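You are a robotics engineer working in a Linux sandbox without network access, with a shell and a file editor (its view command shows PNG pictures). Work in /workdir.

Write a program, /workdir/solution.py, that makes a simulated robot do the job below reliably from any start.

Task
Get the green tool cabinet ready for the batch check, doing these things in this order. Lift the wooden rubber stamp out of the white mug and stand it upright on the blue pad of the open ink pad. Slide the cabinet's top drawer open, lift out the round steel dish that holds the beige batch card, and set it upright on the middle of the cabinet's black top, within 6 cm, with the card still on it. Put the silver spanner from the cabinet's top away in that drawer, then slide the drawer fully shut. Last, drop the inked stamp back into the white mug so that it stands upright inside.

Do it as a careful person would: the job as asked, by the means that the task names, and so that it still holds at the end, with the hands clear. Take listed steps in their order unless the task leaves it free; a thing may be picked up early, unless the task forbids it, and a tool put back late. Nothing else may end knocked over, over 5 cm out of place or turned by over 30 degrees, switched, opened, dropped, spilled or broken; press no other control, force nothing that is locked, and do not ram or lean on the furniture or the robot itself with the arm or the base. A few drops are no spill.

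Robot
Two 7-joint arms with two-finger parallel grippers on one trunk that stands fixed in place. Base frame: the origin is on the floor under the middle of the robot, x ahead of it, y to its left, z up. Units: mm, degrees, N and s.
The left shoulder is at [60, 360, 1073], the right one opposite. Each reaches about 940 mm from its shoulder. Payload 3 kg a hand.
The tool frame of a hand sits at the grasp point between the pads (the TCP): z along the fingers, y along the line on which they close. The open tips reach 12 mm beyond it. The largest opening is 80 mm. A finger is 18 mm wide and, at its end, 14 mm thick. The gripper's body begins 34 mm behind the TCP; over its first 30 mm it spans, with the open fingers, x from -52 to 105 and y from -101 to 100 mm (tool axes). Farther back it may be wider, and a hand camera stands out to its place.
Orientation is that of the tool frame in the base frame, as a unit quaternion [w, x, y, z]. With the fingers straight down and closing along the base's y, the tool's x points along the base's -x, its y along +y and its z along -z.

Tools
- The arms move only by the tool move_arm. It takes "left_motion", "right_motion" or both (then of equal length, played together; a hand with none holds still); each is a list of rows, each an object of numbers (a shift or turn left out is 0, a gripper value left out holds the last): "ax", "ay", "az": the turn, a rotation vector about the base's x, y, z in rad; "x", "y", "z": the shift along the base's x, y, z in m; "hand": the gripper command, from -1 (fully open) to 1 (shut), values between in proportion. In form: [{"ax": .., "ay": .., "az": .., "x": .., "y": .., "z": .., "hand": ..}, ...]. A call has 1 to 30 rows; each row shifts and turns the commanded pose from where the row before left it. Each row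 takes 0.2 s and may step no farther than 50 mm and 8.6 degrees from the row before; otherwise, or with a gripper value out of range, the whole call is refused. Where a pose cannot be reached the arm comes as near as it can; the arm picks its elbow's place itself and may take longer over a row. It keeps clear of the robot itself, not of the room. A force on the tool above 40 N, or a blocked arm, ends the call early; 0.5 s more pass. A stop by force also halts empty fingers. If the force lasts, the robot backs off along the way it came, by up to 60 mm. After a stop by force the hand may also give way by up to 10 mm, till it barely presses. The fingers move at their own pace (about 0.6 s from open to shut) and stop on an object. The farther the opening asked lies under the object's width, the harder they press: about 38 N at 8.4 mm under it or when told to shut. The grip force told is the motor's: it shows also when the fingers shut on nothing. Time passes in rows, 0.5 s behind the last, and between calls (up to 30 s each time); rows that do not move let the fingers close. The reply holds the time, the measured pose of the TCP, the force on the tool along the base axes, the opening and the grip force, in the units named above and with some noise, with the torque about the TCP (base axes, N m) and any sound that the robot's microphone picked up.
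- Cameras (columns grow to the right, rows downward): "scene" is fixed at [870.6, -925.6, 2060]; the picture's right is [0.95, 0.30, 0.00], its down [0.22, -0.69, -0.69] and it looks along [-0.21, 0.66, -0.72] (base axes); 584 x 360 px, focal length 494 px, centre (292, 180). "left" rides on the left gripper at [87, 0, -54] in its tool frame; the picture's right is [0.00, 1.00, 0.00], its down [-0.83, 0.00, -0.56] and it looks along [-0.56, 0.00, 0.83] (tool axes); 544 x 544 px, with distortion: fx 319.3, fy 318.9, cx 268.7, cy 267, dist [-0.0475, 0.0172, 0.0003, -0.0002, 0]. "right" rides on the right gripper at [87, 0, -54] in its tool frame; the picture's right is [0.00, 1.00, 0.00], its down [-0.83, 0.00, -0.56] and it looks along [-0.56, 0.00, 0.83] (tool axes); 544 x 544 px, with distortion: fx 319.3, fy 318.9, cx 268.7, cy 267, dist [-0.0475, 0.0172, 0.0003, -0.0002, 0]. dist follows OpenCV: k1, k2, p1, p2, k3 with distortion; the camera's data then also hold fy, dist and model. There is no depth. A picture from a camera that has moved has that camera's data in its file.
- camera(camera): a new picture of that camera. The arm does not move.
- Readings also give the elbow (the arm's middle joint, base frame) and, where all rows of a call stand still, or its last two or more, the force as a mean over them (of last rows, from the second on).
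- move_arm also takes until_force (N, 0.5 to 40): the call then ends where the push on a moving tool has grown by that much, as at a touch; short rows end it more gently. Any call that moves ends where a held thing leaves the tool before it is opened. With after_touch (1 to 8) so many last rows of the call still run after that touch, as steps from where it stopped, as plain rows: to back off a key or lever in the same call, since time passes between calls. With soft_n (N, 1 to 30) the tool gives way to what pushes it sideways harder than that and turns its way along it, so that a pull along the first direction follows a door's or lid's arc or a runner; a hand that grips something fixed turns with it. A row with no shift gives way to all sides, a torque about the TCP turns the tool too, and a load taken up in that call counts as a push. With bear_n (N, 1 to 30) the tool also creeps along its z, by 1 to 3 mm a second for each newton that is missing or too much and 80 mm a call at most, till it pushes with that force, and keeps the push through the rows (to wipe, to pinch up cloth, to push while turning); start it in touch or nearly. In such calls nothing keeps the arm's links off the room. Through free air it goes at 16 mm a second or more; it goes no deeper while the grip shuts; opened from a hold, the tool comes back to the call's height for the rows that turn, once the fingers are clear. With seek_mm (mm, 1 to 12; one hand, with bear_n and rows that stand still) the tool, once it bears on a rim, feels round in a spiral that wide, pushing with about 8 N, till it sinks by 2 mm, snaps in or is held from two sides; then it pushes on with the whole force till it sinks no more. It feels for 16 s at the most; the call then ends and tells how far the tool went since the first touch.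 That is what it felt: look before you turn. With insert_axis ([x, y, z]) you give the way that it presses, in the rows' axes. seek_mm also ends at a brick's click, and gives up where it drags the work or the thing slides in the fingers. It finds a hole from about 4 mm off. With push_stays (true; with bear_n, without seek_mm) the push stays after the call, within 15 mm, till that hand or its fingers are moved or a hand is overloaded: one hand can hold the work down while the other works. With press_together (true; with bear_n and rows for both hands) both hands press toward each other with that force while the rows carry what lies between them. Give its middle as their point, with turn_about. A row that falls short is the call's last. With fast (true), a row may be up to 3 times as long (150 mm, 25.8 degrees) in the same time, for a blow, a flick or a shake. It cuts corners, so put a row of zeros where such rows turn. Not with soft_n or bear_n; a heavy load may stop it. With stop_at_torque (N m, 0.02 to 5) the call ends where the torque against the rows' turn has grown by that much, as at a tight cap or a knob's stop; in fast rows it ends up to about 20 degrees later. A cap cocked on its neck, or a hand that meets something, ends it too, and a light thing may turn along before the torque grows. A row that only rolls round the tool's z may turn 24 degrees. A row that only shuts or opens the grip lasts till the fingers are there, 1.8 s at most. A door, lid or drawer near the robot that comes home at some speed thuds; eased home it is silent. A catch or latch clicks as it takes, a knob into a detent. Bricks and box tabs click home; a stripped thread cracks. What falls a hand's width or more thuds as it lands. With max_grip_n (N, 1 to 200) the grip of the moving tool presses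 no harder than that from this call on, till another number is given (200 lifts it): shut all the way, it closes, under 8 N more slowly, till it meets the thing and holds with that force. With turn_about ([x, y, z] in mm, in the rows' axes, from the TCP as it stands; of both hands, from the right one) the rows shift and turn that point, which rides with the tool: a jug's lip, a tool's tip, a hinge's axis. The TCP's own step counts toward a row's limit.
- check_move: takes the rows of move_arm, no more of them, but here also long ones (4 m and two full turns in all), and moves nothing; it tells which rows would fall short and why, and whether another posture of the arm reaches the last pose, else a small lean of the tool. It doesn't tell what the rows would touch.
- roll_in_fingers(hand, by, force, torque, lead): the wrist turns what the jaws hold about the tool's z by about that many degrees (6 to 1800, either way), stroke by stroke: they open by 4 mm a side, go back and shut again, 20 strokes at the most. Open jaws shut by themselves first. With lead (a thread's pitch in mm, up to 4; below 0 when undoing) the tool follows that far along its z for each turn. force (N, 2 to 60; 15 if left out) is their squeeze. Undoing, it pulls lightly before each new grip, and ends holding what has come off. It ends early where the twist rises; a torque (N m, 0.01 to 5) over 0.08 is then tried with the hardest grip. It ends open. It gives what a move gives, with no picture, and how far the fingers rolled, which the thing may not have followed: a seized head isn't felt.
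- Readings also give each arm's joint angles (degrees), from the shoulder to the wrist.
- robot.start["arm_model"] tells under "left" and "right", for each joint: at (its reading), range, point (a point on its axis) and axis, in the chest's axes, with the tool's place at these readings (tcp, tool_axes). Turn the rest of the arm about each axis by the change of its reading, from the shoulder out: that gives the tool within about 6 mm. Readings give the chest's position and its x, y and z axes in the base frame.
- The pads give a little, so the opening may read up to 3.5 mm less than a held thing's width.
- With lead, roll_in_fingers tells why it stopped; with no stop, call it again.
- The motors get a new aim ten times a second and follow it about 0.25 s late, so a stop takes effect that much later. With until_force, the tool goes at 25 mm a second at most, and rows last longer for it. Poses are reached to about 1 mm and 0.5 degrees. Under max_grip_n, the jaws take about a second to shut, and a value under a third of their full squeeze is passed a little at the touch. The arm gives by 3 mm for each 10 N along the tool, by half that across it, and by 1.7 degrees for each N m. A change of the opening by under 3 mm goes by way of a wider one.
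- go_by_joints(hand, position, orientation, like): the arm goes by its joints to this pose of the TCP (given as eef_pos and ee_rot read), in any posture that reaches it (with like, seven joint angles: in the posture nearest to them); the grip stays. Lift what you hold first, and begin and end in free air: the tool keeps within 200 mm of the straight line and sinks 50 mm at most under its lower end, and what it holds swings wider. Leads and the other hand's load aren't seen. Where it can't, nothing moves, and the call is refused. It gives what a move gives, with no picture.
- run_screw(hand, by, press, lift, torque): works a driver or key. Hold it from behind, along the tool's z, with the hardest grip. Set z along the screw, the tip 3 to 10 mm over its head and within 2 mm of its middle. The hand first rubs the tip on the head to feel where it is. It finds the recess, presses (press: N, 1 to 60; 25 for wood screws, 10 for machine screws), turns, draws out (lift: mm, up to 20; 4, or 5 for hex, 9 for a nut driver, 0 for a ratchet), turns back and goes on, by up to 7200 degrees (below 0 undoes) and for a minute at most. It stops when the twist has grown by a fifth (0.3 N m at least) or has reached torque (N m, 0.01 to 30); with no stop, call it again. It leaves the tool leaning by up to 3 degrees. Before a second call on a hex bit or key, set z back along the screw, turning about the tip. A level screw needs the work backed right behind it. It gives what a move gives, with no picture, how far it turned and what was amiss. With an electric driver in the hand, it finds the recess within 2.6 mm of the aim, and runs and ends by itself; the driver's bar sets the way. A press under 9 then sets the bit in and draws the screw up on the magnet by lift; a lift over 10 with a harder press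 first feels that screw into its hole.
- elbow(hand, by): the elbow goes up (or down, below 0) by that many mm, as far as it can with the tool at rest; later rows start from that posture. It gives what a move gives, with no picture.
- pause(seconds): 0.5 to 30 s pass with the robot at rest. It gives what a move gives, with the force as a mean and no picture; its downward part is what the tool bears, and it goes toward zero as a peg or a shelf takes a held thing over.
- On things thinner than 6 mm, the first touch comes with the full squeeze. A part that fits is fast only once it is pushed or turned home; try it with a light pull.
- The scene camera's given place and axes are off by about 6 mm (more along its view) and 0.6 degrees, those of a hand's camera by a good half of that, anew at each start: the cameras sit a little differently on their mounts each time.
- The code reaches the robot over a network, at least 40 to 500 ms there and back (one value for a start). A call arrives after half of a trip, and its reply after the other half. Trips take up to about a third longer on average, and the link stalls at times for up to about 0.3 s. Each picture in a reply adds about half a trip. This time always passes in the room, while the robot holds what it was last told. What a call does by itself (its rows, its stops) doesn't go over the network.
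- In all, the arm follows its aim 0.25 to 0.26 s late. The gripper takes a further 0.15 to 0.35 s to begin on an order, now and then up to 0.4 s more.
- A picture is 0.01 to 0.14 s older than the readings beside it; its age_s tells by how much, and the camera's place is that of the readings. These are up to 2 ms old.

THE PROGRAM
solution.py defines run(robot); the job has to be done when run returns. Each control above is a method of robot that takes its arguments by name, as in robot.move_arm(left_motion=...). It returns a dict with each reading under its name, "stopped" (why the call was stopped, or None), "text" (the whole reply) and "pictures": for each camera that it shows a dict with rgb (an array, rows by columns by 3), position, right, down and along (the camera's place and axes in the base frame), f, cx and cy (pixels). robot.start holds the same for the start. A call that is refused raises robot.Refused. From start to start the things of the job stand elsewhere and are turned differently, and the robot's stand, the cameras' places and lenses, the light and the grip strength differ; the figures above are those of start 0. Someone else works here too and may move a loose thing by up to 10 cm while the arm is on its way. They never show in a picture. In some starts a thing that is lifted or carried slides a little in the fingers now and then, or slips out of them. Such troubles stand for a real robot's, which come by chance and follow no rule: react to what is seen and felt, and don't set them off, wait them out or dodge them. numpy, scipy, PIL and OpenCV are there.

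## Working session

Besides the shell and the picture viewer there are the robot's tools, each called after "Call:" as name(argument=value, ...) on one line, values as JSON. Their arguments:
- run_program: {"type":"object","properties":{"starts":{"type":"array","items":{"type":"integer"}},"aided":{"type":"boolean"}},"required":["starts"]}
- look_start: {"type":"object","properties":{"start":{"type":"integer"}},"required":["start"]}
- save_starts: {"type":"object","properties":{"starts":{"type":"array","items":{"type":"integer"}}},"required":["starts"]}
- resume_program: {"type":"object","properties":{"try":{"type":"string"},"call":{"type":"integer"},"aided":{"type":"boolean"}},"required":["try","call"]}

Start 0 reads:
clock: 0.0
left_eef_pos: [471.5, 114.9, 1354.7]
left_ee_rot: [0.0, 0.0, 1.0, 0.0]
left_wrist_force: [-0.3, -0.9, 0.4]
left_wrist_torque: [0.01, -0.01, 0.01]
left_opening: 79.6
left_finger_force: 0.1
left_joint angles: [24.4, -8.7, 5.5, 86.1, 0.9, 102.5, 30.1]
left_elbow: [88.4, 338.7, 1397.7]
right_eef_pos: [552.5, -269.0, 1275.2]
right_ee_rot: [0.0, 0.0, 1.0, 0.0]
right_wrist_force: [-0.5, -1.0, 1.0]
right_wrist_torque: [-0.01, 0.04, -0.02]
right_opening: 80.4
right_finger_force: 0.0
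right_joint angles: [5.7, -9.5, 4.3, 99.3, 0.7, 90.2, 9.9]
right_elbow: [85.0, -350.3, 1399.5]
chest position: [-0.0, -0.0, 1073.0]
chest axes: [[1.0, -0.0002, 0.0], [0.0002, 1.0, 0.0], [0.0, 0.0, 1.0]]
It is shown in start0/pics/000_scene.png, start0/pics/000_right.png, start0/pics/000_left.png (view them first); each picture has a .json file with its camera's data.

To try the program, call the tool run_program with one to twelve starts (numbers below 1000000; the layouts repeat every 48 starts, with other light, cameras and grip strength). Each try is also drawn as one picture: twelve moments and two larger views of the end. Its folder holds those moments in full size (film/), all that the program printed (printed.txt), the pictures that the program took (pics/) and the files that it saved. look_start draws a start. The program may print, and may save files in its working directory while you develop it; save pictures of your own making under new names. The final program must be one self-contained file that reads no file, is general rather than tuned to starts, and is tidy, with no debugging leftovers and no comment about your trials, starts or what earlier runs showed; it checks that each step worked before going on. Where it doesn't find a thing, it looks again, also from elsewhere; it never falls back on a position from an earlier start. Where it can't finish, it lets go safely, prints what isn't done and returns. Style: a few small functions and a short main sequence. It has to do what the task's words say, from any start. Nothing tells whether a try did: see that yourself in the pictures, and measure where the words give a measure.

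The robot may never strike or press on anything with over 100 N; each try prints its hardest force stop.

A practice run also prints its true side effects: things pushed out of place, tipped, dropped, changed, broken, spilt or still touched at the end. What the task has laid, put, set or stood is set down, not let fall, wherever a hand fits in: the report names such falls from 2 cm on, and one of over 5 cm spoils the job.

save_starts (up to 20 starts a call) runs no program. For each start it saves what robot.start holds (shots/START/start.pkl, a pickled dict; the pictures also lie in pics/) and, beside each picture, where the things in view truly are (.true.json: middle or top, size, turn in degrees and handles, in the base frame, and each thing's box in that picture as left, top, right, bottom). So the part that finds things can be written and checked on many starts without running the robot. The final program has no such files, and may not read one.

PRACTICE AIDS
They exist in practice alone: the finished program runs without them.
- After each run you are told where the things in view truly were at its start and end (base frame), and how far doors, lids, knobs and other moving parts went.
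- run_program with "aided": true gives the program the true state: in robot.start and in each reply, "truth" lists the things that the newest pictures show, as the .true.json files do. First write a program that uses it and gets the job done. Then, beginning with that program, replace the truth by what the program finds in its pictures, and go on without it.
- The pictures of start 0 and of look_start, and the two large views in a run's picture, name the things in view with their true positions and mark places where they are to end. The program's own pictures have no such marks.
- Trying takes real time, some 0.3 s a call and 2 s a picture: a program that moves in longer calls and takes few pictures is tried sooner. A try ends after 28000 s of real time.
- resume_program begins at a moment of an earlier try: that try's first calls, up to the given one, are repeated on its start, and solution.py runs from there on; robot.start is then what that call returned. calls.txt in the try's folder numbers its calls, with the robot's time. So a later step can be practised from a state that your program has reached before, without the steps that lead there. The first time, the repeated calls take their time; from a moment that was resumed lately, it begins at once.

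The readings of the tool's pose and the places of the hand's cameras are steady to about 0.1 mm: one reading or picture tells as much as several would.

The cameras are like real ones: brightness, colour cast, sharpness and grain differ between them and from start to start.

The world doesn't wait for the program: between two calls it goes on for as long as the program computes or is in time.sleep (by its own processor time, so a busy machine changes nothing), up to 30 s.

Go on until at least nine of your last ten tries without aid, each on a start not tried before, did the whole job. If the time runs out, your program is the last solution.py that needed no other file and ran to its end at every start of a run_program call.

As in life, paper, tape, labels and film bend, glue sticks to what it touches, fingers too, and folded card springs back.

```bash
cd /workdir; ls -laR . | head -50; cat start0/pics/*.json; nproc; free -g; python3 -c "import cv2, scipy, numpy; print(cv2.__version__, scipy.__version__, numpy.__version__)"; pip list 2>/dev/null
```

```text
.:
total 16
drwxr-xr-x  4 agent agent 4096 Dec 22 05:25 .
drwxr-xr-x 22 root  root  4096 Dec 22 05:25 ..
drwxr-xr-x  2 agent agent 4096 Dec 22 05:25 pics
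drwxr-xr-x  3 agent agent 4096 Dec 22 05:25 start0

./pics:
total 8
drwxr-xr-x 2 agent agent 4096 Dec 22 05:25 .
drwxr-xr-x 4 agent agent 4096 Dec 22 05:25 ..

./start0:
total 12
drwxr-xr-x 3 agent agent 4096 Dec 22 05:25 .
drwxr-xr-x 4 agent agent 4096 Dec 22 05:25 ..
drwxr-xr-x 2 agent agent 4096 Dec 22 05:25 pics

./start0/pics:
total 1044
drwxr-xr-x 2 agent agent   4096 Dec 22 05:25 .
drwxr-xr-x 3 agent agent   4096 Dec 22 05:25 ..
-rw-r--r-- 1 agent agent    272 Jan  1  1970 000_left.json
-rw-r--r-- 1 agent agent 354978 Jan  1  1970 000_left.png
-rw-r--r-- 1 agent agent    274 Jan  1  1970 000_right.json
-rw-r--r-- 1 agent agent 399650 Jan  1  1970 000_right.png
-rw-r--r-- 1 agent agent    195 Jan  1  1970 000_scene.json
-rw-r--r-- 1 agent agent 287875 Jan  1  1970 000_scene.png
{"position": [384.3, 115.7, 1408.4], "right": [-0.0005, 1.0, -0.0009], "down": [0.8273, 0.001, 0.5617], "along": [0.5617, -0.0005, -0.8273], "f": 319.3, "cx": 268.7, "cy": 267.0, "fy": 318.9, "dist": [-0.0475, 0.0172, 0.0003, -0.0002, 0], "model": "radial", "age_s": 0.04}{"position": [466.0, -269.2, 1328.3], "right": [-0.0006, 1.0, -0.001], "down": [0.8273, 0.0011, 0.5618], "along": [0.5618, -0.0005, -0.8273], "f": 319.3, "cx": 268.7, "cy": 267.0, "fy": 318.9, "dist": [-0.0475, 0.0172, 0.0003, -0.0002, 0], "model": "radial", "age_s": 0.041}{"position": [870.6, -925.6, 2060.0], "right": [0.9525, 0.3044, 0.0], "down": [0.2194, -0.6866, -0.6932], "along": [-0.211, 0.6603, -0.7208], "f": 494.5, "cx": 292.0, "cy": 180.0, "age_s": 0.096}2
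               total        used        free      shared  buff/cache   available
Mem:               3           0           3           0           0           3
Swap:              0           0           0
4.12.0 1.16.1 2.3.5
```

View /workdir/start0/pics/000_scene.png

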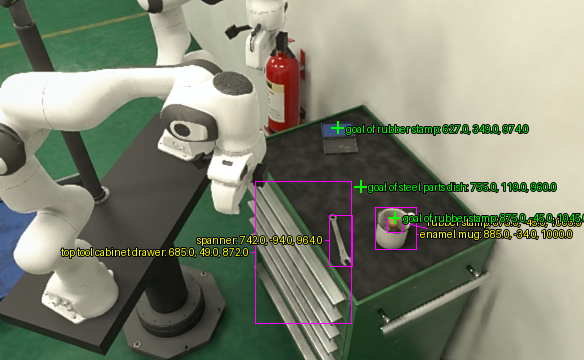

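View /workdir/start0/pics/000_right.png

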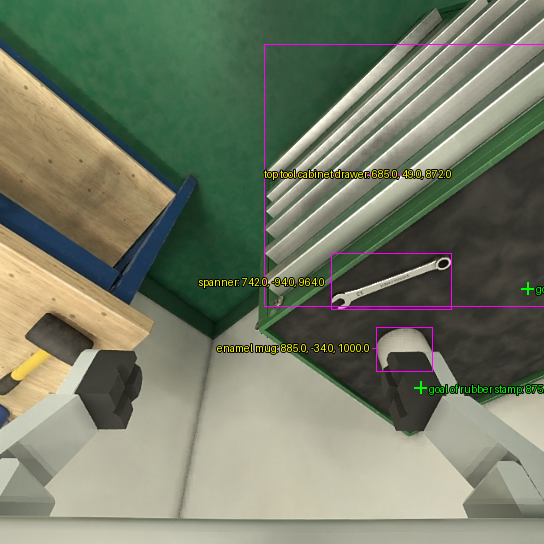

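View /workdir/start0/pics/000_left.png

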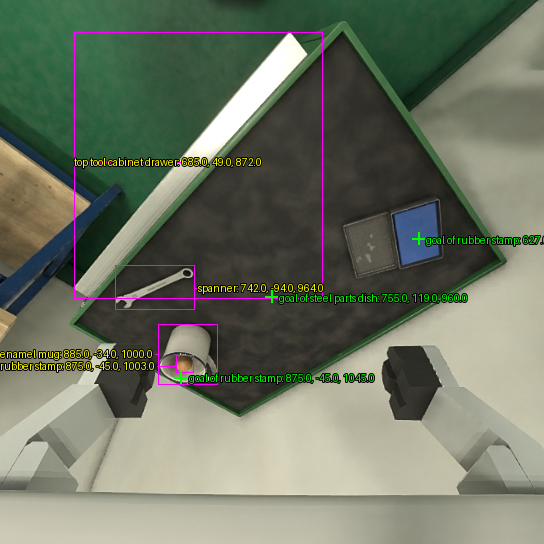

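Call:
save_starts(starts=[0,1,2,3,4,5,6,7,8,9,10,11,12,13,14,15,16,17,18,19])

```text
shots/0: start.pkl, pics/000_scene.true.json, pics/000_right.true.json, pics/000_left.true.json
shots/1: start.pkl, pics/000_scene.true.json, pics/000_right.true.json, pics/000_left.true.json
shots/2: start.pkl, pics/000_scene.true.json, pics/000_right.true.json, pics/000_left.true.json
shots/3: start.pkl, pics/000_scene.true.json, pics/000_right.true.json, pics/000_left.true.json
shots/4: start.pkl, pics/000_scene.true.json, pics/000_right.true.json, pics/000_left.true.json
shots/5: start.pkl, pics/000_scene.true.json, pics/000_right.true.json, pics/000_left.true.json
shots/6: start.pkl, pics/000_scene.true.json, pics/000_right.true.json, pics/000_left.true.json
shots/7: start.pkl, pics/000_scene.true.json, pics/000_right.true.json, pics/000_left.true.json
shots/8: start.pkl, pics/000_scene.true.json, pics/000_right.true.json, pics/000_left.true.json
shots/9: start.pkl, pics/000_scene.true.json, pics/000_right.true.json, pics/000_left.true.json
shots/10: start.pkl, pics/000_scene.true.json, pics/000_right.true.json, pics/000_left.true.json
shots/11: start.pkl, pics/000_scene.true.json, pics/000_right.true.json, pics/000_left.true.json
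shots/12: start.pkl, pics/000_scene.true.json, pics/000_right.true.json, pics/000_left.true.json
shots/13: start.pkl, pics/000_scene.true.json, pics/000_right.true.json, pics/000_left.true.json
shots/14: start.pkl, pics/000_scene.true.json, pics/000_right.true.json, pics/000_left.true.json
shots/15: start.pkl, pics/000_scene.true.json, pics/000_right.true.json, pics/000_left.true.json
shots/16: start.pkl, pics/000_scene.true.json, pics/000_right.true.json, pics/000_left.true.json
shots/17: start.pkl, pics/000_scene.true.json, pics/000_right.true.json, pics/000_left.true.json
shots/18: start.pkl, pics/000_scene.true.json, pics/000_right.true.json, pics/000_left.true.json
shots/19: start.pkl, pics/000_scene.true.json, pics/000_right.true.json, pics/000_left.true.json
```

```bash
cd /workdir; ls -R shots/0; cat shots/0/pics/*.true.json; python3 -c "
import pickle
d=pickle.load(open('shots/0/start.pkl','rb'))
for k,v in d.items():
    if k=='pictures':
        for c,p in v.items(): print(c,{a:(b.shape if a=='rgb' else b) for a,b in p.items()})
    else: print(k,repr(v))
"
```

```text
shots/0:
pics
start.pkl

shots/0/pics:
000_left.json
000_left.png
000_left.true.json
000_right.json
000_right.png
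000_right.true.json
000_scene.json
000_scene.png
000_scene.true.json
{"time_s": 0.0, "things": [{"name": "rubber stamp", "centre": [875.0, -45.0, 1003.0], "size": [62.0, 32.0, 78.0], "yaw": 45.0, "tilt": 0, "foot_top_z": [964.0, 1042.0], "handles": [[875.0, -45.0, 1025.0]], "box": [176, 355, 193, 372]}, {"name": "ink pad", "top": [627.0, 349.0, 974.0], "size": [96.0, 58.0], "yaw": -160.0}, {"name": "top tool cabinet drawer", "centre": [685.0, 49.0, 872.0], "handles": [[570.0, -67.0, 912.0]], "moves": "slides", "axis": [-0.71, -0.71, 0.0], "now": 0.0, "shut_open": [0.0, 375.0], "box": [74, 32, 322, 298]}, {"name": "tool cabinet top", "top": [755.0, 119.0, 960.0], "size": [656.0, 436.0], "yaw": -45.0}, {"name": "spanner", "centre": [742.0, -94.0, 964.0], "size": [174.0, 30.0, 9.0], "yaw": -62.0, "tilt": 1, "foot_top_z": [958.0, 969.0], "handles": [[741.0, -95.0, 964.0]], "box": [115, 265, 194, 309]}, {"name": "enamel mug", "centre": [885.0, -34.0, 1000.0], "size": [118.0, 86.0, 80.0], "yaw": 45.0, "tilt": 0, "foot_top_z": [960.0, 1040.0], "handles": [[925.0, 6.0, 1011.0]], "box": [158, 324, 217, 384]}]}{"time_s": 0.0, "things": [{"name": "rubber stamp", "centre": [875.0, -45.0, 1003.0], "size": [62.0, 32.0, 78.0], "yaw": 45.0, "tilt": 0, "foot_top_z": [964.0, 1042.0], "handles": [[875.0, -45.0, 1025.0]]}, {"name": "ink pad", "top": [627.0, 349.0, 974.0], "size": [96.0, 58.0], "yaw": -160.0}, {"name": "top tool cabinet drawer", "centre": [685.0, 49.0, 872.0], "handles": [[570.0, -67.0, 912.0]], "moves": "slides", "axis": [-0.71, -0.71, 0.0], "now": 0.0, "shut_open": [0.0, 375.0], "box": [264, 44, 550, 306]}, {"name": "tool cabinet top", "top": [755.0, 119.0, 960.0], "size": [656.0, 436.0], "yaw": -45.0}, {"name": "spanner", "centre": [742.0, -94.0, 964.0], "size": [174.0, 30.0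, 9.0], "yaw": -62.0, "tilt": 1, "foot_top_z": [958.0, 969.0], "handles": [[741.0, -95.0, 964.0]], "box": [331, 253, 451, 309]}, {"name": "enamel mug", "centre": [885.0, -34.0, 1000.0], "size": [118.0, 86.0, 80.0], "yaw": 45.0, "tilt": 0, "foot_top_z": [960.0, 1040.0], "handles": [[925.0, 6.0, 1011.0]], "box": [376, 327, 432, 371]}]}{"time_s": 0.0, "things": [{"name": "rubber stamp", "centre": [875.0, -45.0, 1003.0], "size": [62.0, 32.0, 78.0], "yaw": 45.0, "tilt": 0, "foot_top_z": [964.0, 1042.0], "handles": [[875.0, -45.0, 1025.0]], "box": [387, 217, 402, 232]}, {"name": "ink pad", "top": [627.0, 349.0, 974.0], "size": [96.0, 58.0], "yaw": -160.0}, {"name": "top tool cabinet drawer", "centre": [685.0, 49.0, 872.0], "handles": [[570.0, -67.0, 912.0]], "moves": "slides", "axis": [-0.71, -0.71, 0.0], "now": 0.0, "shut_open": [0.0, 375.0], "box": [255, 181, 351, 323]}, {"name": "tool cabinet top", "top": [755.0, 119.0, 960.0], "size": [656.0, 436.0], "yaw": -45.0}, {"name": "spanner", "centre": [742.0, -94.0, 964.0], "size": [174.0, 30.0, 9.0], "yaw": -62.0, "tilt": 1, "foot_top_z": [958.0, 969.0], "handles": [[741.0, -95.0, 964.0]], "box": [329, 215, 352, 266]}, {"name": "enamel mug", "centre": [885.0, -34.0, 1000.0], "size": [118.0, 86.0, 80.0], "yaw": 45.0, "tilt": 0, "foot_top_z": [960.0, 1040.0], "handles": [[925.0, 6.0, 1011.0]], "box": [375, 207, 416, 249]}]}stopped None
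text 'clock: 0.0\nleft_eef_pos: [471.5, 114.9, 1354.7]\nleft_ee_rot: [0.0, 0.0, 1.0, 0.0]\nleft_wrist_force: [-0.3, -0.9, 0.4]\nleft_wrist_torque: [0.01, -0.01, 0.01]\nleft_opening: 79.6\nleft_finger_force: 0.1\nleft_joint angles: [24.4, -8.7, 5.5, 86.1, 0.9, 102.5, 30.1]\nleft_elbow: [88.4, 338.7, 1397.7]\nright_eef_pos: [552.5, -269.0, 1275.2]\nright_ee_rot: [0.0, 0.0, 1.0, 0.0]\nright_wrist_force: [-0.5, -1.0, 1.0]\nright_wrist_torque: [-0.01, 0.04, -0.02]\nright_opening: 80.4\nright_finger_force: 0.0\nright_joint angles: [5.7, -9.5, 4.3, 99.3, 0.7, 90.2, 9.9]\nright_elbow: [85.0, -350.3, 1399.5]\nchest position: [-0.0, -0.0, 1073.0]\nchest axes: [[1.0, -0.0002, 0.0], [0.0002, 1.0, 0.0], [0.0, 0.0, 1.0]]'
clock 0.0
left_eef_pos [471.5, 114.9, 1354.7]
left_ee_rot [0.0, 0.0, 1.0, 0.0]
left_wrist_force [-0.3, -0.9, 0.4]
left_wrist_torque [0.01, -0.01, 0.01]
left_opening 79.6
left_finger_force 0.1
left_joint angles [24.4, -8.7, 5.5, 86.1, 0.9, 102.5, 30.1]
left_elbow [88.4, 338.7, 1397.7]
right_eef_pos [552.5, -269.0, 1275.2]
right_ee_rot [0.0, 0.0, 1.0, 0.0]
right_wrist_force [-0.5, -1.0, 1.0]
right_wrist_torque [-0.01, 0.04, -0.02]
right_opening 80.4
right_finger_force 0.0
right_joint angles [5.7, -9.5, 4.3, 99.3, 0.7, 90.2, 9.9]
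right_elbow [85.0, -350.3, 1399.5]
chest position [-0.0, -0.0, 1073.0]
chest axes [[1.0, -0.0002, 0.0], [0.0002, 1.0, 0.0], [0.0, 0.0, 1.0]]
scene {'position': array([ 870.6, -925.6, 2060. ]), 'right': array([0.9525, 0.3044, 0.    ]), 'down': array([ 0.2194, -0.6866, -0.6932]), 'along': array([-0.211 ,  0.6603, -0.7208]), 'f': 494.5, 'cx': 292.0, 'cy': 180.0, 'age_s': 0.096, 'rgb': (360, 584, 3)}
right {'position': array([ 466. , -269.2, 1328.3]), 'right': array([-6.e-04,  1.e+00, -1.e-03]), 'down': array([0.8273, 0.0011, 0.5618]), 'along': array([ 5.618e-01, -5.000e-04, -8.273e-01]), 'f': 319.3, 'cx': 268.7, 'cy': 267.0, 'fy': 318.9, 'dist': array([-0.0475,  0.0172,  0.0003, -0.0002,  0.    ]), 'model': 'radial', 'age_s': 0.041, 'rgb': (544, 544, 3)}
left {'position': array([ 384.3,  115.7, 1408.4]), 'right': array([-5.e-04,  1.e+00, -9.e-04]), 'down': array([0.8273, 0.001 , 0.5617]), 'along': array([ 5.617e-01, -5.000e-04, -8.273e-01]), 'f': 319.3, 'cx': 268.7, 'cy': 267.0, 'fy': 318.9, 'dist': array([-0.0475,  0.0172,  0.0003, -0.0002,  0.    ]), 'model': 'radial', 'age_s': 0.04, 'rgb': (544, 544, 3)}
arm_model {'left': {'at': [24.43, -8.72, 5.53, 86.14, 0.86, 102.54, 30.07], 'range': [[-164.0, 164.0], [-99.0, 99.0], [-164.0, 164.0], [6.0, 174.0], [-164.0, 164.0], [-33.0, 179.0], [-209.0, 119.0]], 'point': [[60.0, 360.0, 0.0], [60.0, 360.0, 0.0], [16.4, 379.8, 312.4], [87.0, 339.0, 324.8], [395.2, 159.0, 488.7], [395.2, 159.0, 488.7], [471.4, 114.9, 381.7]], 'axis': [[0.0, 0.0, -1.0], [0.4135, 0.9105, 0.0], [0.138, -0.0627, -0.9885], [0.4984, 0.8668, 0.0146], [-0.8446, 0.4893, -0.2171], [0.5013, 0.8653, 0.0], [0.0, 0.0, 1.0]], 'slides': [False, False, False, False, False, False, False], 'tcp': [471.4, 114.9, 281.7], 'tool_axes': [[-1.0, 0.0003, 0.0], [0.0003, 1.0, 0.0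], [0.0, 0.0, -1.0]]}, 'right': {'at': [5.66, -9.52, 4.3, 99.29, 0.68, 90.21, 9.92], 'range': [[-164.0, 164.0], [-99.0, 99.0], [-164.0, 164.0], [6.0, 174.0], [-164.0, 164.0], [-33.0, 179.0], [-209.0, 119.0]], 'point': [[60.0, -360.0, 0.0], [60.0, -360.0, 0.0], [8.0, -365.2, 311.6], [88.1, -351.0, 325.3], [465.9, -284.1, 409.2], [465.9, -284.1, 409.2], [552.6, -269.0, 302.2]], 'axis': [[0.0, 0.0, 1.0], [-0.0985, 0.9951, 0.0], [-0.1646, -0.0163, 0.9862], [-0.1718, 0.9851, -0.0124], [0.9851, 0.1719, 0.0037], [-0.1719, 0.9851, -0.0004], [0.0, -0.0004, -1.0]], 'slides': [False, False, False, False, False, False, False], 'tcp': [552.6, -269.0, 202.2], 'tool_axes': [[-1.0, 0.0004, 0.0], [0.0004, 1.0, -0.0004], [0.0, -0.0004, -1.0]]}}
```

Call:
save_starts(starts=[20,21,22,23,24,25,26,27,28,29,30,31,32,33,34,35,36,37,38,39])

```text
shots/20: start.pkl, pics/000_scene.true.json, pics/000_right.true.json, pics/000_left.true.json
shots/21: start.pkl, pics/000_scene.true.json, pics/000_right.true.json, pics/000_left.true.json
shots/22: start.pkl, pics/000_scene.true.json, pics/000_right.true.json, pics/000_left.true.json
shots/23: start.pkl, pics/000_scene.true.json, pics/000_right.true.json, pics/000_left.true.json
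shots/24: start.pkl, pics/000_scene.true.json, pics/000_right.true.json, pics/000_left.true.json
shots/25: start.pkl, pics/000_scene.true.json, pics/000_right.true.json, pics/000_left.true.json
shots/26: start.pkl, pics/000_scene.true.json, pics/000_right.true.json, pics/000_left.true.json
shots/27: start.pkl, pics/000_scene.true.json, pics/000_right.true.json, pics/000_left.true.json
shots/28: start.pkl, pics/000_scene.true.json, pics/000_right.true.json, pics/000_left.true.json
shots/29: start.pkl, pics/000_scene.true.json, pics/000_right.true.json, pics/000_left.true.json
shots/30: start.pkl, pics/000_scene.true.json, pics/000_right.true.json, pics/000_left.true.json
shots/31: start.pkl, pics/000_scene.true.json, pics/000_right.true.json, pics/000_left.true.json
shots/32: start.pkl, pics/000_scene.true.json, pics/000_right.true.json, pics/000_left.true.json
shots/33: start.pkl, pics/000_scene.true.json, pics/000_right.true.json, pics/000_left.true.json
shots/34: start.pkl, pics/000_scene.true.json, pics/000_right.true.json, pics/000_left.true.json
shots/35: start.pkl, pics/000_scene.true.json, pics/000_right.true.json, pics/000_left.true.json
shots/36: start.pkl, pics/000_scene.true.json, pics/000_right.true.json, pics/000_left.true.json
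shots/37: start.pkl, pics/000_scene.true.json, pics/000_right.true.json, pics/000_left.true.json
shots/38: start.pkl, pics/000_scene.true.json, pics/000_right.true.json, pics/000_left.true.json
shots/39: start.pkl, pics/000_scene.true.json, pics/000_right.true.json, pics/000_left.true.json
```

Call:
save_starts(starts=[40,41,42,43,44,45,46,47,48,49,50,51])

```text
shots/40: start.pkl, pics/000_scene.true.json, pics/000_right.true.json, pics/000_left.true.json
shots/41: start.pkl, pics/000_scene.true.json, pics/000_right.true.json, pics/000_left.true.json
shots/42: start.pkl, pics/000_scene.true.json, pics/000_right.true.json, pics/000_left.true.json
shots/43: start.pkl, pics/000_scene.true.json, pics/000_right.true.json, pics/000_left.true.json
shots/44: start.pkl, pics/000_scene.true.json, pics/000_right.true.json, pics/000_left.true.json
shots/45: start.pkl, pics/000_scene.true.json, pics/000_right.true.json, pics/000_left.true.json
shots/46: start.pkl, pics/000_scene.true.json, pics/000_right.true.json, pics/000_left.true.json
shots/47: start.pkl, pics/000_scene.true.json, pics/000_right.true.json, pics/000_left.true.json
shots/48: start.pkl, pics/000_scene.true.json, pics/000_right.true.json, pics/000_left.true.json
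shots/49: start.pkl, pics/000_scene.true.json, pics/000_right.true.json, pics/000_left.true.json
shots/50: start.pkl, pics/000_scene.true.json, pics/000_right.true.json, pics/000_left.true.json
shots/51: start.pkl, pics/000_scene.true.json, pics/000_right.true.json, pics/000_left.true.json
```

```bash
cd /workdir; mkdir -p dev; cat > dev/summ.py <<'E'
import json,pickle,numpy as np
for s in range(52):
    T={}
    for c in ['scene','left','right']:
        for t in json.load(open(f'shots/{s}/pics/000_{c}.true.json'))['things']: T[t['name']]=t
    d=pickle.load(open(f'shots/{s}/start.pkl','rb'))
    top=T['tool cabinet top']; c=np.array(top['top']); dr=T['top tool cabinet drawer']; a=np.array(dr['axis']); 
    yaw=np.arctan2(-a[1],-a[0]); u=np.array([np.cos(yaw),np.sin(yaw),0]); v=np.array([-u[1],u[0],0])
    def loc(p): p=np.array(p)-c; return '(%4d,%4d,%4d)'%(p@u,p@v,p[2])
    Y=np.degrees(yaw)
    w=lambda a:(a-Y+180)%360-180
    print(s,'top',c.astype(int),'yaw %d'%Y,top['size'],'h',loc(dr['handles'][0]),dr['shut_open'][1],'| mug',loc(T['enamel mug']['centre']),'%d'%w(T['enamel mug']['yaw']),'st',loc(T['rubber stamp']['centre']),'%d'%w(T['rubber stamp']['yaw']),'pad',loc(T['ink pad']['top']),'%d'%w(T['ink pad']['yaw']),'sp',loc(T['spanner']['centre']),'%d'%w(T['spanner']['yaw']))
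    print('    ',[ (k,T[k]['size']) for k in T if 'size' in T[k] and 'top' not in k], d['left_eef_pos'],d['right_eef_pos'],d['chest position'],d['pictures']['scene']['position'])
E
python3 dev/summ.py
```

```text
0 top [755 119 960] yaw 45 [656.0, 436.0] h (-262,   0, -48) 375.0 | mug ( -16,-200,  40) 0 st ( -31,-200,  43) 0 pad (  72, 253,  14) 155 sp (-159,-141,   4) -107
     [('rubber stamp', [62.0, 32.0, 78.0]), ('ink pad', [96.0, 58.0]), ('spanner', [174.0, 30.0, 9.0]), ('enamel mug', [118.0, 86.0, 80.0])] [471.5, 114.9, 1354.7] [552.5, -269.0, 1275.2] [-0.0, -0.0, 1073.0] [ 870.6 -925.6 2060. ]
1 top [ 818 -100  960] yaw 0 [656.0, 436.0] h (-262,   0, -48) 375.0 | mug ( -13,-200,  40) 0 st ( -28,-200,  43) 0 pad (  98, 138,  14) -76 sp ( -95, 141,   4) -11
     [('rubber stamp', [62.0, 32.0, 78.0]), ('ink pad', [96.0, 58.0]), ('spanner', [174.0, 30.0, 9.0]), ('enamel mug', [118.0, 86.0, 80.0])] [539.1, 175.5, 1332.1] [574.1, -306.1, 1298.5] [0.1, 0.1, 1072.9] [ 754.6 -649.8 1904.7]
2 top [868   0 960] yaw 0 [656.0, 436.0] h (-262,   0, -48) 375.0 | mug ( -92,-200,  40) 0 st (-107,-200,  43) 0 pad (  50, 220,  14) 60 sp (-157,  13,   4) 127
     [('rubber stamp', [62.0, 32.0, 78.0]), ('ink pad', [96.0, 58.0]), ('spanner', [174.0, 30.0, 9.0]), ('enamel mug', [118.0, 86.0, 80.0])] [574.5, 178.0, 1282.6] [486.1, -243.0, 1305.2] [-0.1, 0.1, 1073.3] [ 696.3 -855.3 1620.3]Traceback (most recent call last):
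  File "/workdir/dev/summ.py", line 12, in <module>
    print(s,'top',c.astype(int),'yaw %d'%Y,top['size'],'h',loc(dr['handles'][0]),dr['shut_open'][1],'| mug',loc(T['enamel mug']['centre']),'%d'%w(T['enamel mug']['yaw']),'st',loc(T['rubber stamp']['centre']),'%d'%w(T['rubber stamp']['yaw']),'pad',loc(T['ink pad']['top']),'%d'%w(T['ink pad']['yaw']),'sp',loc(T['spanner']['centre']),'%d'%w(T['spanner']['yaw']))
                                                                                                                                                                                                                                                           ~~~~~~~~~~~~^^^^^^^
KeyError: 'top'
```

```bash
cd /workdir; cat > dev/mont.py <<'E'
import pickle,numpy as np,cv2
for g in range(4):
    ims=[]
    for s in range(g*12,g*12+12):
        d=pickle.load(open(f'shots/{s}/start.pkl','rb'))
        im=d['pictures']['scene']['rgb'][:,:,::-1].copy()
        im=cv2.resize(im,(584,360))
        cv2.putText(im,str(s),(5,25),0,0.9,(0,255,255),2)
        ims.append(im)
    cv2.imwrite(f'dev/scene{g}.png',np.vstack([np.hstack(ims[i*3:i*3+3]) for i in range(4)]))
E
python3 dev/mont.py
```

```text
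(no output)
```

```bash
cd /workdir; cat shots/3/pics/000_left.true.json; echo; sed -i "s/loc(T\['ink pad'\]\['top'\])/loc(T['ink pad'].get('top',T['ink pad'].get('centre')))/" dev/summ.py; python3 dev/summ.py | grep -v '^  '
```

```text
{"time_s": 0.0, "things": [{"name": "rubber stamp", "centre": [808.0, -300.0, 1003.0], "size": [62.0, 32.0, 78.0], "yaw": 0.0, "tilt": 0, "foot_top_z": [964.0, 1042.0], "handles": [[808.0, -300.0, 1025.0]], "box": [35, 357, 59, 375]}, {"name": "ink pad", "top": [717.0, 37.0, 974.0], "size": [96.0, 58.0], "yaw": 66.0}, {"name": "top tool cabinet drawer", "centre": [719.0, -100.0, 872.0], "handles": [[556.0, -100.0, 912.0]], "moves": "slides", "axis": [-1.0, 0.0, 0.0], "now": 0.0, "shut_open": [0.0, 375.0], "box": [-13, 185, 377, 218]}, {"name": "tool cabinet top", "top": [818.0, -100.0, 960.0], "size": [656.0, 436.0], "yaw": -90.0}, {"name": "spanner", "centre": [723.0, -145.0, 964.0], "size": [174.0, 30.0, 9.0], "yaw": 83.0, "tilt": 1, "foot_top_z": [958.0, 969.0], "handles": [[724.0, -144.0, 964.0]], "box": [86, 290, 197, 313]}, {"name": "enamel mug", "centre": [823.0, -300.0, 1000.0], "size": [118.0, 86.0, 80.0], "yaw": 0.0, "tilt": 0, "foot_top_z": [960.0, 1040.0], "handles": [[880.0, -300.0, 1011.0]], "box": [11, 319, 91, 391]}, {"name": "ink pad", "centre": [684.0, 52.0, 968.0], "size": [110.0, 144.0, 16.0], "yaw": 66.0, "tilt": 0, "foot_top_z": [960.0, 976.0], "box": [215, 232, 319, 328]}]}
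0 top [755 119 960] yaw 45 [656.0, 436.0] h (-262,   0, -48) 375.0 | mug ( -16,-200,  40) 0 st ( -31,-200,  43) 0 pad (  72, 253,  14) 155 sp (-159,-141,   4) -107
1 top [ 818 -100  960] yaw 0 [656.0, 436.0] h (-262,   0, -48) 375.0 | mug ( -13,-200,  40) 0 st ( -28,-200,  43) 0 pad (  98, 138,  14) -76 sp ( -95, 141,   4) -11
2 top [868   0 960] yaw 0 [656.0, 436.0] h (-262,   0, -48) 375.0 | mug ( -92,-200,  40) 0 st (-107,-200,  43) 0 pad (  50, 220,  14) 60 sp (-157,  13,   4) 127
3 top [ 818 -100  960] yaw 0 [656.0, 436.0] h (-262,   0, -48) 375.0 | mug (   5,-200,  40) 0 st ( -10,-200,  43) 0 pad (-134, 152,   8) 66 sp ( -95, -45,   4) 83
4 top [818   0 960] yaw 0 [656.0, 436.0] h (-262,   0, -48) 375.0 | mug (-100,-200,  40) 0 st (-115,-200,  43) 0 pad (  28, 178,  14) 126 sp (-131, -97,   4) -6
5 top [818   0 960] yaw 0 [656.0, 436.0] h (-262,   0, -48) 375.0 | mug ( -17,-200,  40) 0 st ( -32,-200,  43) 0 pad (  -7, 205,   8) -180 sp (-162,-120,   4) -101
6 top [818 -50 960] yaw 0 [656.0, 436.0] h (-262,   0, -48) 375.0 | mug (  -3,-200,  40) 0 st ( -18,-200,  43) 0 pad ( -58, 152,   8) -111 sp (-176, -27,   4) -110
7 top [918  50 960] yaw 0 [656.0, 436.0] h (-262,   0, -48) 375.0 | mug ( -53,-118,  40) 0 st ( -68,-118,  43) 0 pad ( -38, 185,  14) -24 sp (-170, 114,   4) 78
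8 top [818 -50 960] yaw 0 [656.0, 436.0] h (-262,   0, -48) 375.0 | mug ( -53,-228,  40) 0 st ( -68,-228,  43) 0 pad (-138, 167,   8) 90 sp (-193, -39,   4) 87
9 top [918  50 960] yaw 0 [656.0, 436.0] h (-262,   0, -48) 375.0 | mug ( -53,-242,  40) 0 st ( -68,-242,  43) 0 pad (-123, 142,   8) 88 sp (-180, -60,   4) 70
10 top [649 578 960] yaw 45 [656.0, 436.0] h (-261,   0, -48) 375.0 | mug ( -52,-164,  40) 0 st ( -67,-164,  43) 0 pad ( -85, 190,   8) 171 sp (-183, -14,   4) 89
11 top [818 -50 960] yaw 0 [656.0, 436.0] h (-262,   0, -48) 375.0 | mug ( -53,-140,  40) 0 st ( -68,-140,  43) 0 pad ( 159, 257,  14) 168 sp (-109, 158,   4) -84
12 top [868   0 960] yaw 0 [656.0, 436.0] h (-262,   0, -48) 375.0 | mug ( -53,-164,  40) 0 st ( -68,-164,  43) 0 pad ( -14, 156,  14) 93 sp (-195, -42,   4) -82
13 top [918  50 960] yaw 0 [656.0, 436.0] h (-262,   0, -48) 375.0 | mug ( -53,-241,  40) 0 st ( -68,-241,  43) 0 pad ( -56, 204,  14) -25 sp (-128,  -4,   4) -63
14 top [818 -50 960] yaw 0 [656.0, 436.0] h (-262,   0, -48) 375.0 | mug ( -53,-149,  40) 0 st ( -68,-149,  43) 0 pad (  71, 279,  14) -178 sp (-183,  -8,   4) 99
15 top [818  50 960] yaw 0 [656.0, 436.0] h (-262,   0, -48) 375.0 | mug ( -27,-200,  40) 0 st ( -42,-200,  43) 0 pad (  87, 253,   8) 114 sp (-171, -50,   4) -110
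16 top [818   0 960] yaw 0 [656.0, 436.0] h (-262,   0, -48) 375.0 | mug ( -53,-118,  40) 0 st ( -68,-118,  43) 0 pad (  41, 206,  14) -36 sp (-139, 219,   4) -154
17 top [818   0 960] yaw 0 [656.0, 436.0] h (-262,   0, -48) 375.0 | mug ( -89,-200,  40) 0 st (-104,-200,  43) 0 pad ( -64, 239,   8) -101 sp (-181,  -9,   4) -109
18 top [868   0 960] yaw 0 [656.0, 436.0] h (-262,   0, -48) 375.0 | mug (-106,-200,  40) 0 st (-121,-200,  43) 0 pad ( -51, 153,  14) -79 sp (-201, -30,   4) 90
19 top [755 472 960] yaw 45 [656.0, 436.0] h (-261,   0, -48) 375.0 | mug ( -52,-118,  40) 0 st ( -67,-118,  43) 0 pad ( 152, 223,  14) 72 sp ( -22, 100,   4) -4
20 top [826 119 960] yaw 45 [656.0, 436.0] h (-262,   0, -48) 375.0 | mug ( -53,-170,  40) 0 st ( -68,-170,  43) 0 pad ( 123, 139,  14) 56 sp (-142, 200,   4) 76
21 top [868 -50 960] yaw 0 [656.0, 436.0] h (-262,   0, -48) 375.0 | mug (-109,-200,  40) 0 st (-124,-200,  43) 0 pad (  65, 144,  14) 28 sp (-132,  86,   4) -85
22 top [755 472 960] yaw 45 [656.0, 436.0] h (-261,   0, -48) 375.0 | mug ( -53,-159,  40) 0 st ( -67,-159,  43) 0 pad (  26, 236,  14) -159 sp (-125,  40,   4) 108
23 top [614 543 960] yaw 45 [656.0, 436.0] h (-261,   0, -48) 375.0 | mug (-106,-199,  40) 0 st (-120,-200,  43) 0 pad (  45, 177,  14) -12 sp (-140, 152,   4) 101
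24 top [755 119 960] yaw 45 [656.0, 436.0] h (-262,   0, -48) 375.0 | mug ( -53,-236,  40) 0 st ( -67,-237,  43) 0 pad ( 115, 235,   8) -7 sp (-127, 118,   4) 15
25 top [ 818 -100  960] yaw 0 [656.0, 436.0] h (-262,   0, -48) 375.0 | mug ( -83,-200,  40) 0 st ( -98,-200,  43) 0 pad (  72, 202,  14) 73 sp (-202, -70,   4) -83
26 top [818 -50 960] yaw 0 [656.0, 436.0] h (-262,   0, -48) 375.0 | mug ( -95,-200,  40) 0 st (-110,-200,  43) 0 pad ( -14, 215,   8) 25 sp (-166, -35,   4) 124
27 top [ 818 -100  960] yaw 0 [656.0, 436.0] h (-262,   0, -48) 375.0 | mug ( -53,-138,  40) 0 st ( -68,-138,  43) 0 pad (  40, 270,  14) -168 sp (-150, -83,   4) -85
28 top [818 -50 960] yaw 0 [656.0, 436.0] h (-262,   0, -48) 375.0 | mug ( -53,-177,  40) 0 st ( -68,-177,  43) 0 pad ( -43, 207,  14) -13 sp (-147,   7,   4) -117
29 top [614 543 960] yaw 45 [656.0, 436.0] h (-261,   0, -48) 375.0 | mug ( -53,-170,  40) 0 st ( -67,-169,  43) 0 pad ( 153, 139,  14) 29 sp (-171, -80,   4) 70
30 top [649 578 960] yaw 45 [656.0, 436.0] h (-261,   0, -48) 375.0 | mug ( -52,-128,  40) 0 st ( -67,-128,  43) 0 pad ( 152, 238,  14) 151 sp (-171,   9,   4) -91
31 top [818 -50 960] yaw 0 [656.0, 436.0] h (-262,   0, -48) 375.0 | mug ( -53,-134,  40) 0 st ( -68,-134,  43) 0 pad (  52, 283,  14) -177 sp (   0, 120,   4) -166
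32 top [818  50 960] yaw 0 [656.0, 436.0] h (-262,   0, -48) 375.0 | mug (-101,-200,  40) 0 st (-116,-200,  43) 0 pad (  33, 200,  14) 98 sp (-174,  26,   4) 82
33 top [818 -50 960] yaw 0 [656.0, 436.0] h (-262,   0, -48) 375.0 | mug (-108,-200,  40) 0 st (-123,-200,  43) 0 pad (   9, 206,   8) 118 sp (-151, 147,   4) -79
34 top [818 -50 960] yaw 0 [656.0, 436.0] h (-262,   0, -48) 375.0 | mug ( -53,-173,  40) 0 st ( -68,-173,  43) 0 pad ( -97, 173,   8) -103 sp (-187, -69,   4) -104
35 top [818   0 960] yaw 0 [656.0, 436.0] h (-262,   0, -48) 375.0 | mug ( -53,-228,  40) 0 st ( -68,-228,  43) 0 pad ( -14, 217,   8) 89 sp (-176, -40,   4) -63
36 top [ 868 -100  960] yaw 0 [656.0, 436.0] h (-262,   0, -48) 375.0 | mug ( -53,-121,  40) 0 st ( -68,-121,  43) 0 pad ( -31, 135,  14) -44 sp (-174, -19,   4) 96
37 top [ 818 -150  960] yaw 0 [656.0, 436.0] h (-262,   0, -48) 375.0 | mug ( -84,-200,  40) 0 st ( -99,-200,  43) 0 pad (  20, 279,  14) 175 sp (-104, -99,   4) -177
38 top [818 -50 960] yaw 0 [656.0, 436.0] h (-262,   0, -48) 375.0 | mug ( -53,-154,  40) 0 st ( -68,-154,  43) 0 pad ( -33, 219,  14) -132 sp (-191,  42,   4) -100
39 top [ 868 -100  960] yaw 0 [656.0, 436.0] h (-262,   0, -48) 375.0 | mug ( -53,-150,  40) 0 st ( -68,-150,  43) 0 pad (-141, 228,   8) 21 sp (-115,  23,   4) -73
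40 top [826 -23 960] yaw 45 [656.0, 436.0] h (-261,   0, -48) 375.0 | mug (  -2,-199,  40) 0 st ( -17,-200,  43) 0 pad ( 152,  81,  14) 4 sp (-132, 187,   4) -24
41 top [649 508 960] yaw 45 [656.0, 436.0] h (-262,   0, -48) 375.0 | mug ( -88,-200,  40) 0 st (-103,-200,  43) 0 pad (  95, 135,  14) 24 sp (-132, -28,   4) 83
42 top [ 818 -100  960] yaw 0 [656.0, 436.0] h (-262,   0, -48) 375.0 | mug ( -53,-164,  40) 0 st ( -68,-164,  43) 0 pad ( 121, 201,  14) 120 sp (-106,  32,   4) 102
43 top [ 818 -100  960] yaw 0 [656.0, 436.0] h (-262,   0, -48) 375.0 | mug (-104,-200,  40) 0 st (-119,-200,  43) 0 pad ( -43, 175,   8) 1 sp (-165,   0,   4) 81
44 top [868   0 960] yaw 0 [656.0, 436.0] h (-262,   0, -48) 375.0 | mug ( -53,-151,  40) 0 st ( -68,-151,  43) 0 pad (-105, 239,   8) -76 sp (-160, -48,   4) -77
45 top [ 818 -100  960] yaw 0 [656.0, 436.0] h (-262,   0, -48) 375.0 | mug ( -53,-151,  40) 0 st ( -68,-151,  43) 0 pad ( -26, 253,   8) 171 sp (-144,  56,   4) 50
46 top [818 -50 960] yaw 0 [656.0, 436.0] h (-262,   0, -48) 375.0 | mug ( -53,-141,  40) 0 st ( -68,-141,  43) 0 pad (  65, 262,  14) 97 sp (-105, 115,   4) 16
47 top [614 614 960] yaw 45 [656.0, 436.0] h (-261,   0, -48) 375.0 | mug ( -17,-200,  40) 0 st ( -31,-200,  43) 0 pad ( -19, 160,   8) -158 sp (-152, -71,   4) -47
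48 top [755 119 960] yaw 45 [656.0, 436.0] h (-262,   0, -48) 375.0 | mug ( -16,-200,  40) 0 st ( -31,-200,  43) 0 pad (  72, 253,  14) 155 sp (-159,-141,   4) -107
49 top [ 818 -100  960] yaw 0 [656.0, 436.0] h (-262,   0, -48) 375.0 | mug ( -13,-200,  40) 0 st ( -28,-200,  43) 0 pad (  98, 138,  14) -76 sp ( -95, 141,   4) -11
50 top [868   0 960] yaw 0 [656.0, 436.0] h (-262,   0, -48) 375.0 | mug ( -92,-200,  40) 0 st (-107,-200,  43) 0 pad (  50, 220,  14) 60 sp (-157,  13,   4) 127
51 top [ 818 -100  960] yaw 0 [656.0, 436.0] h (-262,   0, -48) 375.0 | mug (   5,-200,  40) 0 st ( -10,-200,  43) 0 pad (-134, 152,   8) 66 sp ( -95, -45,   4) 83
```

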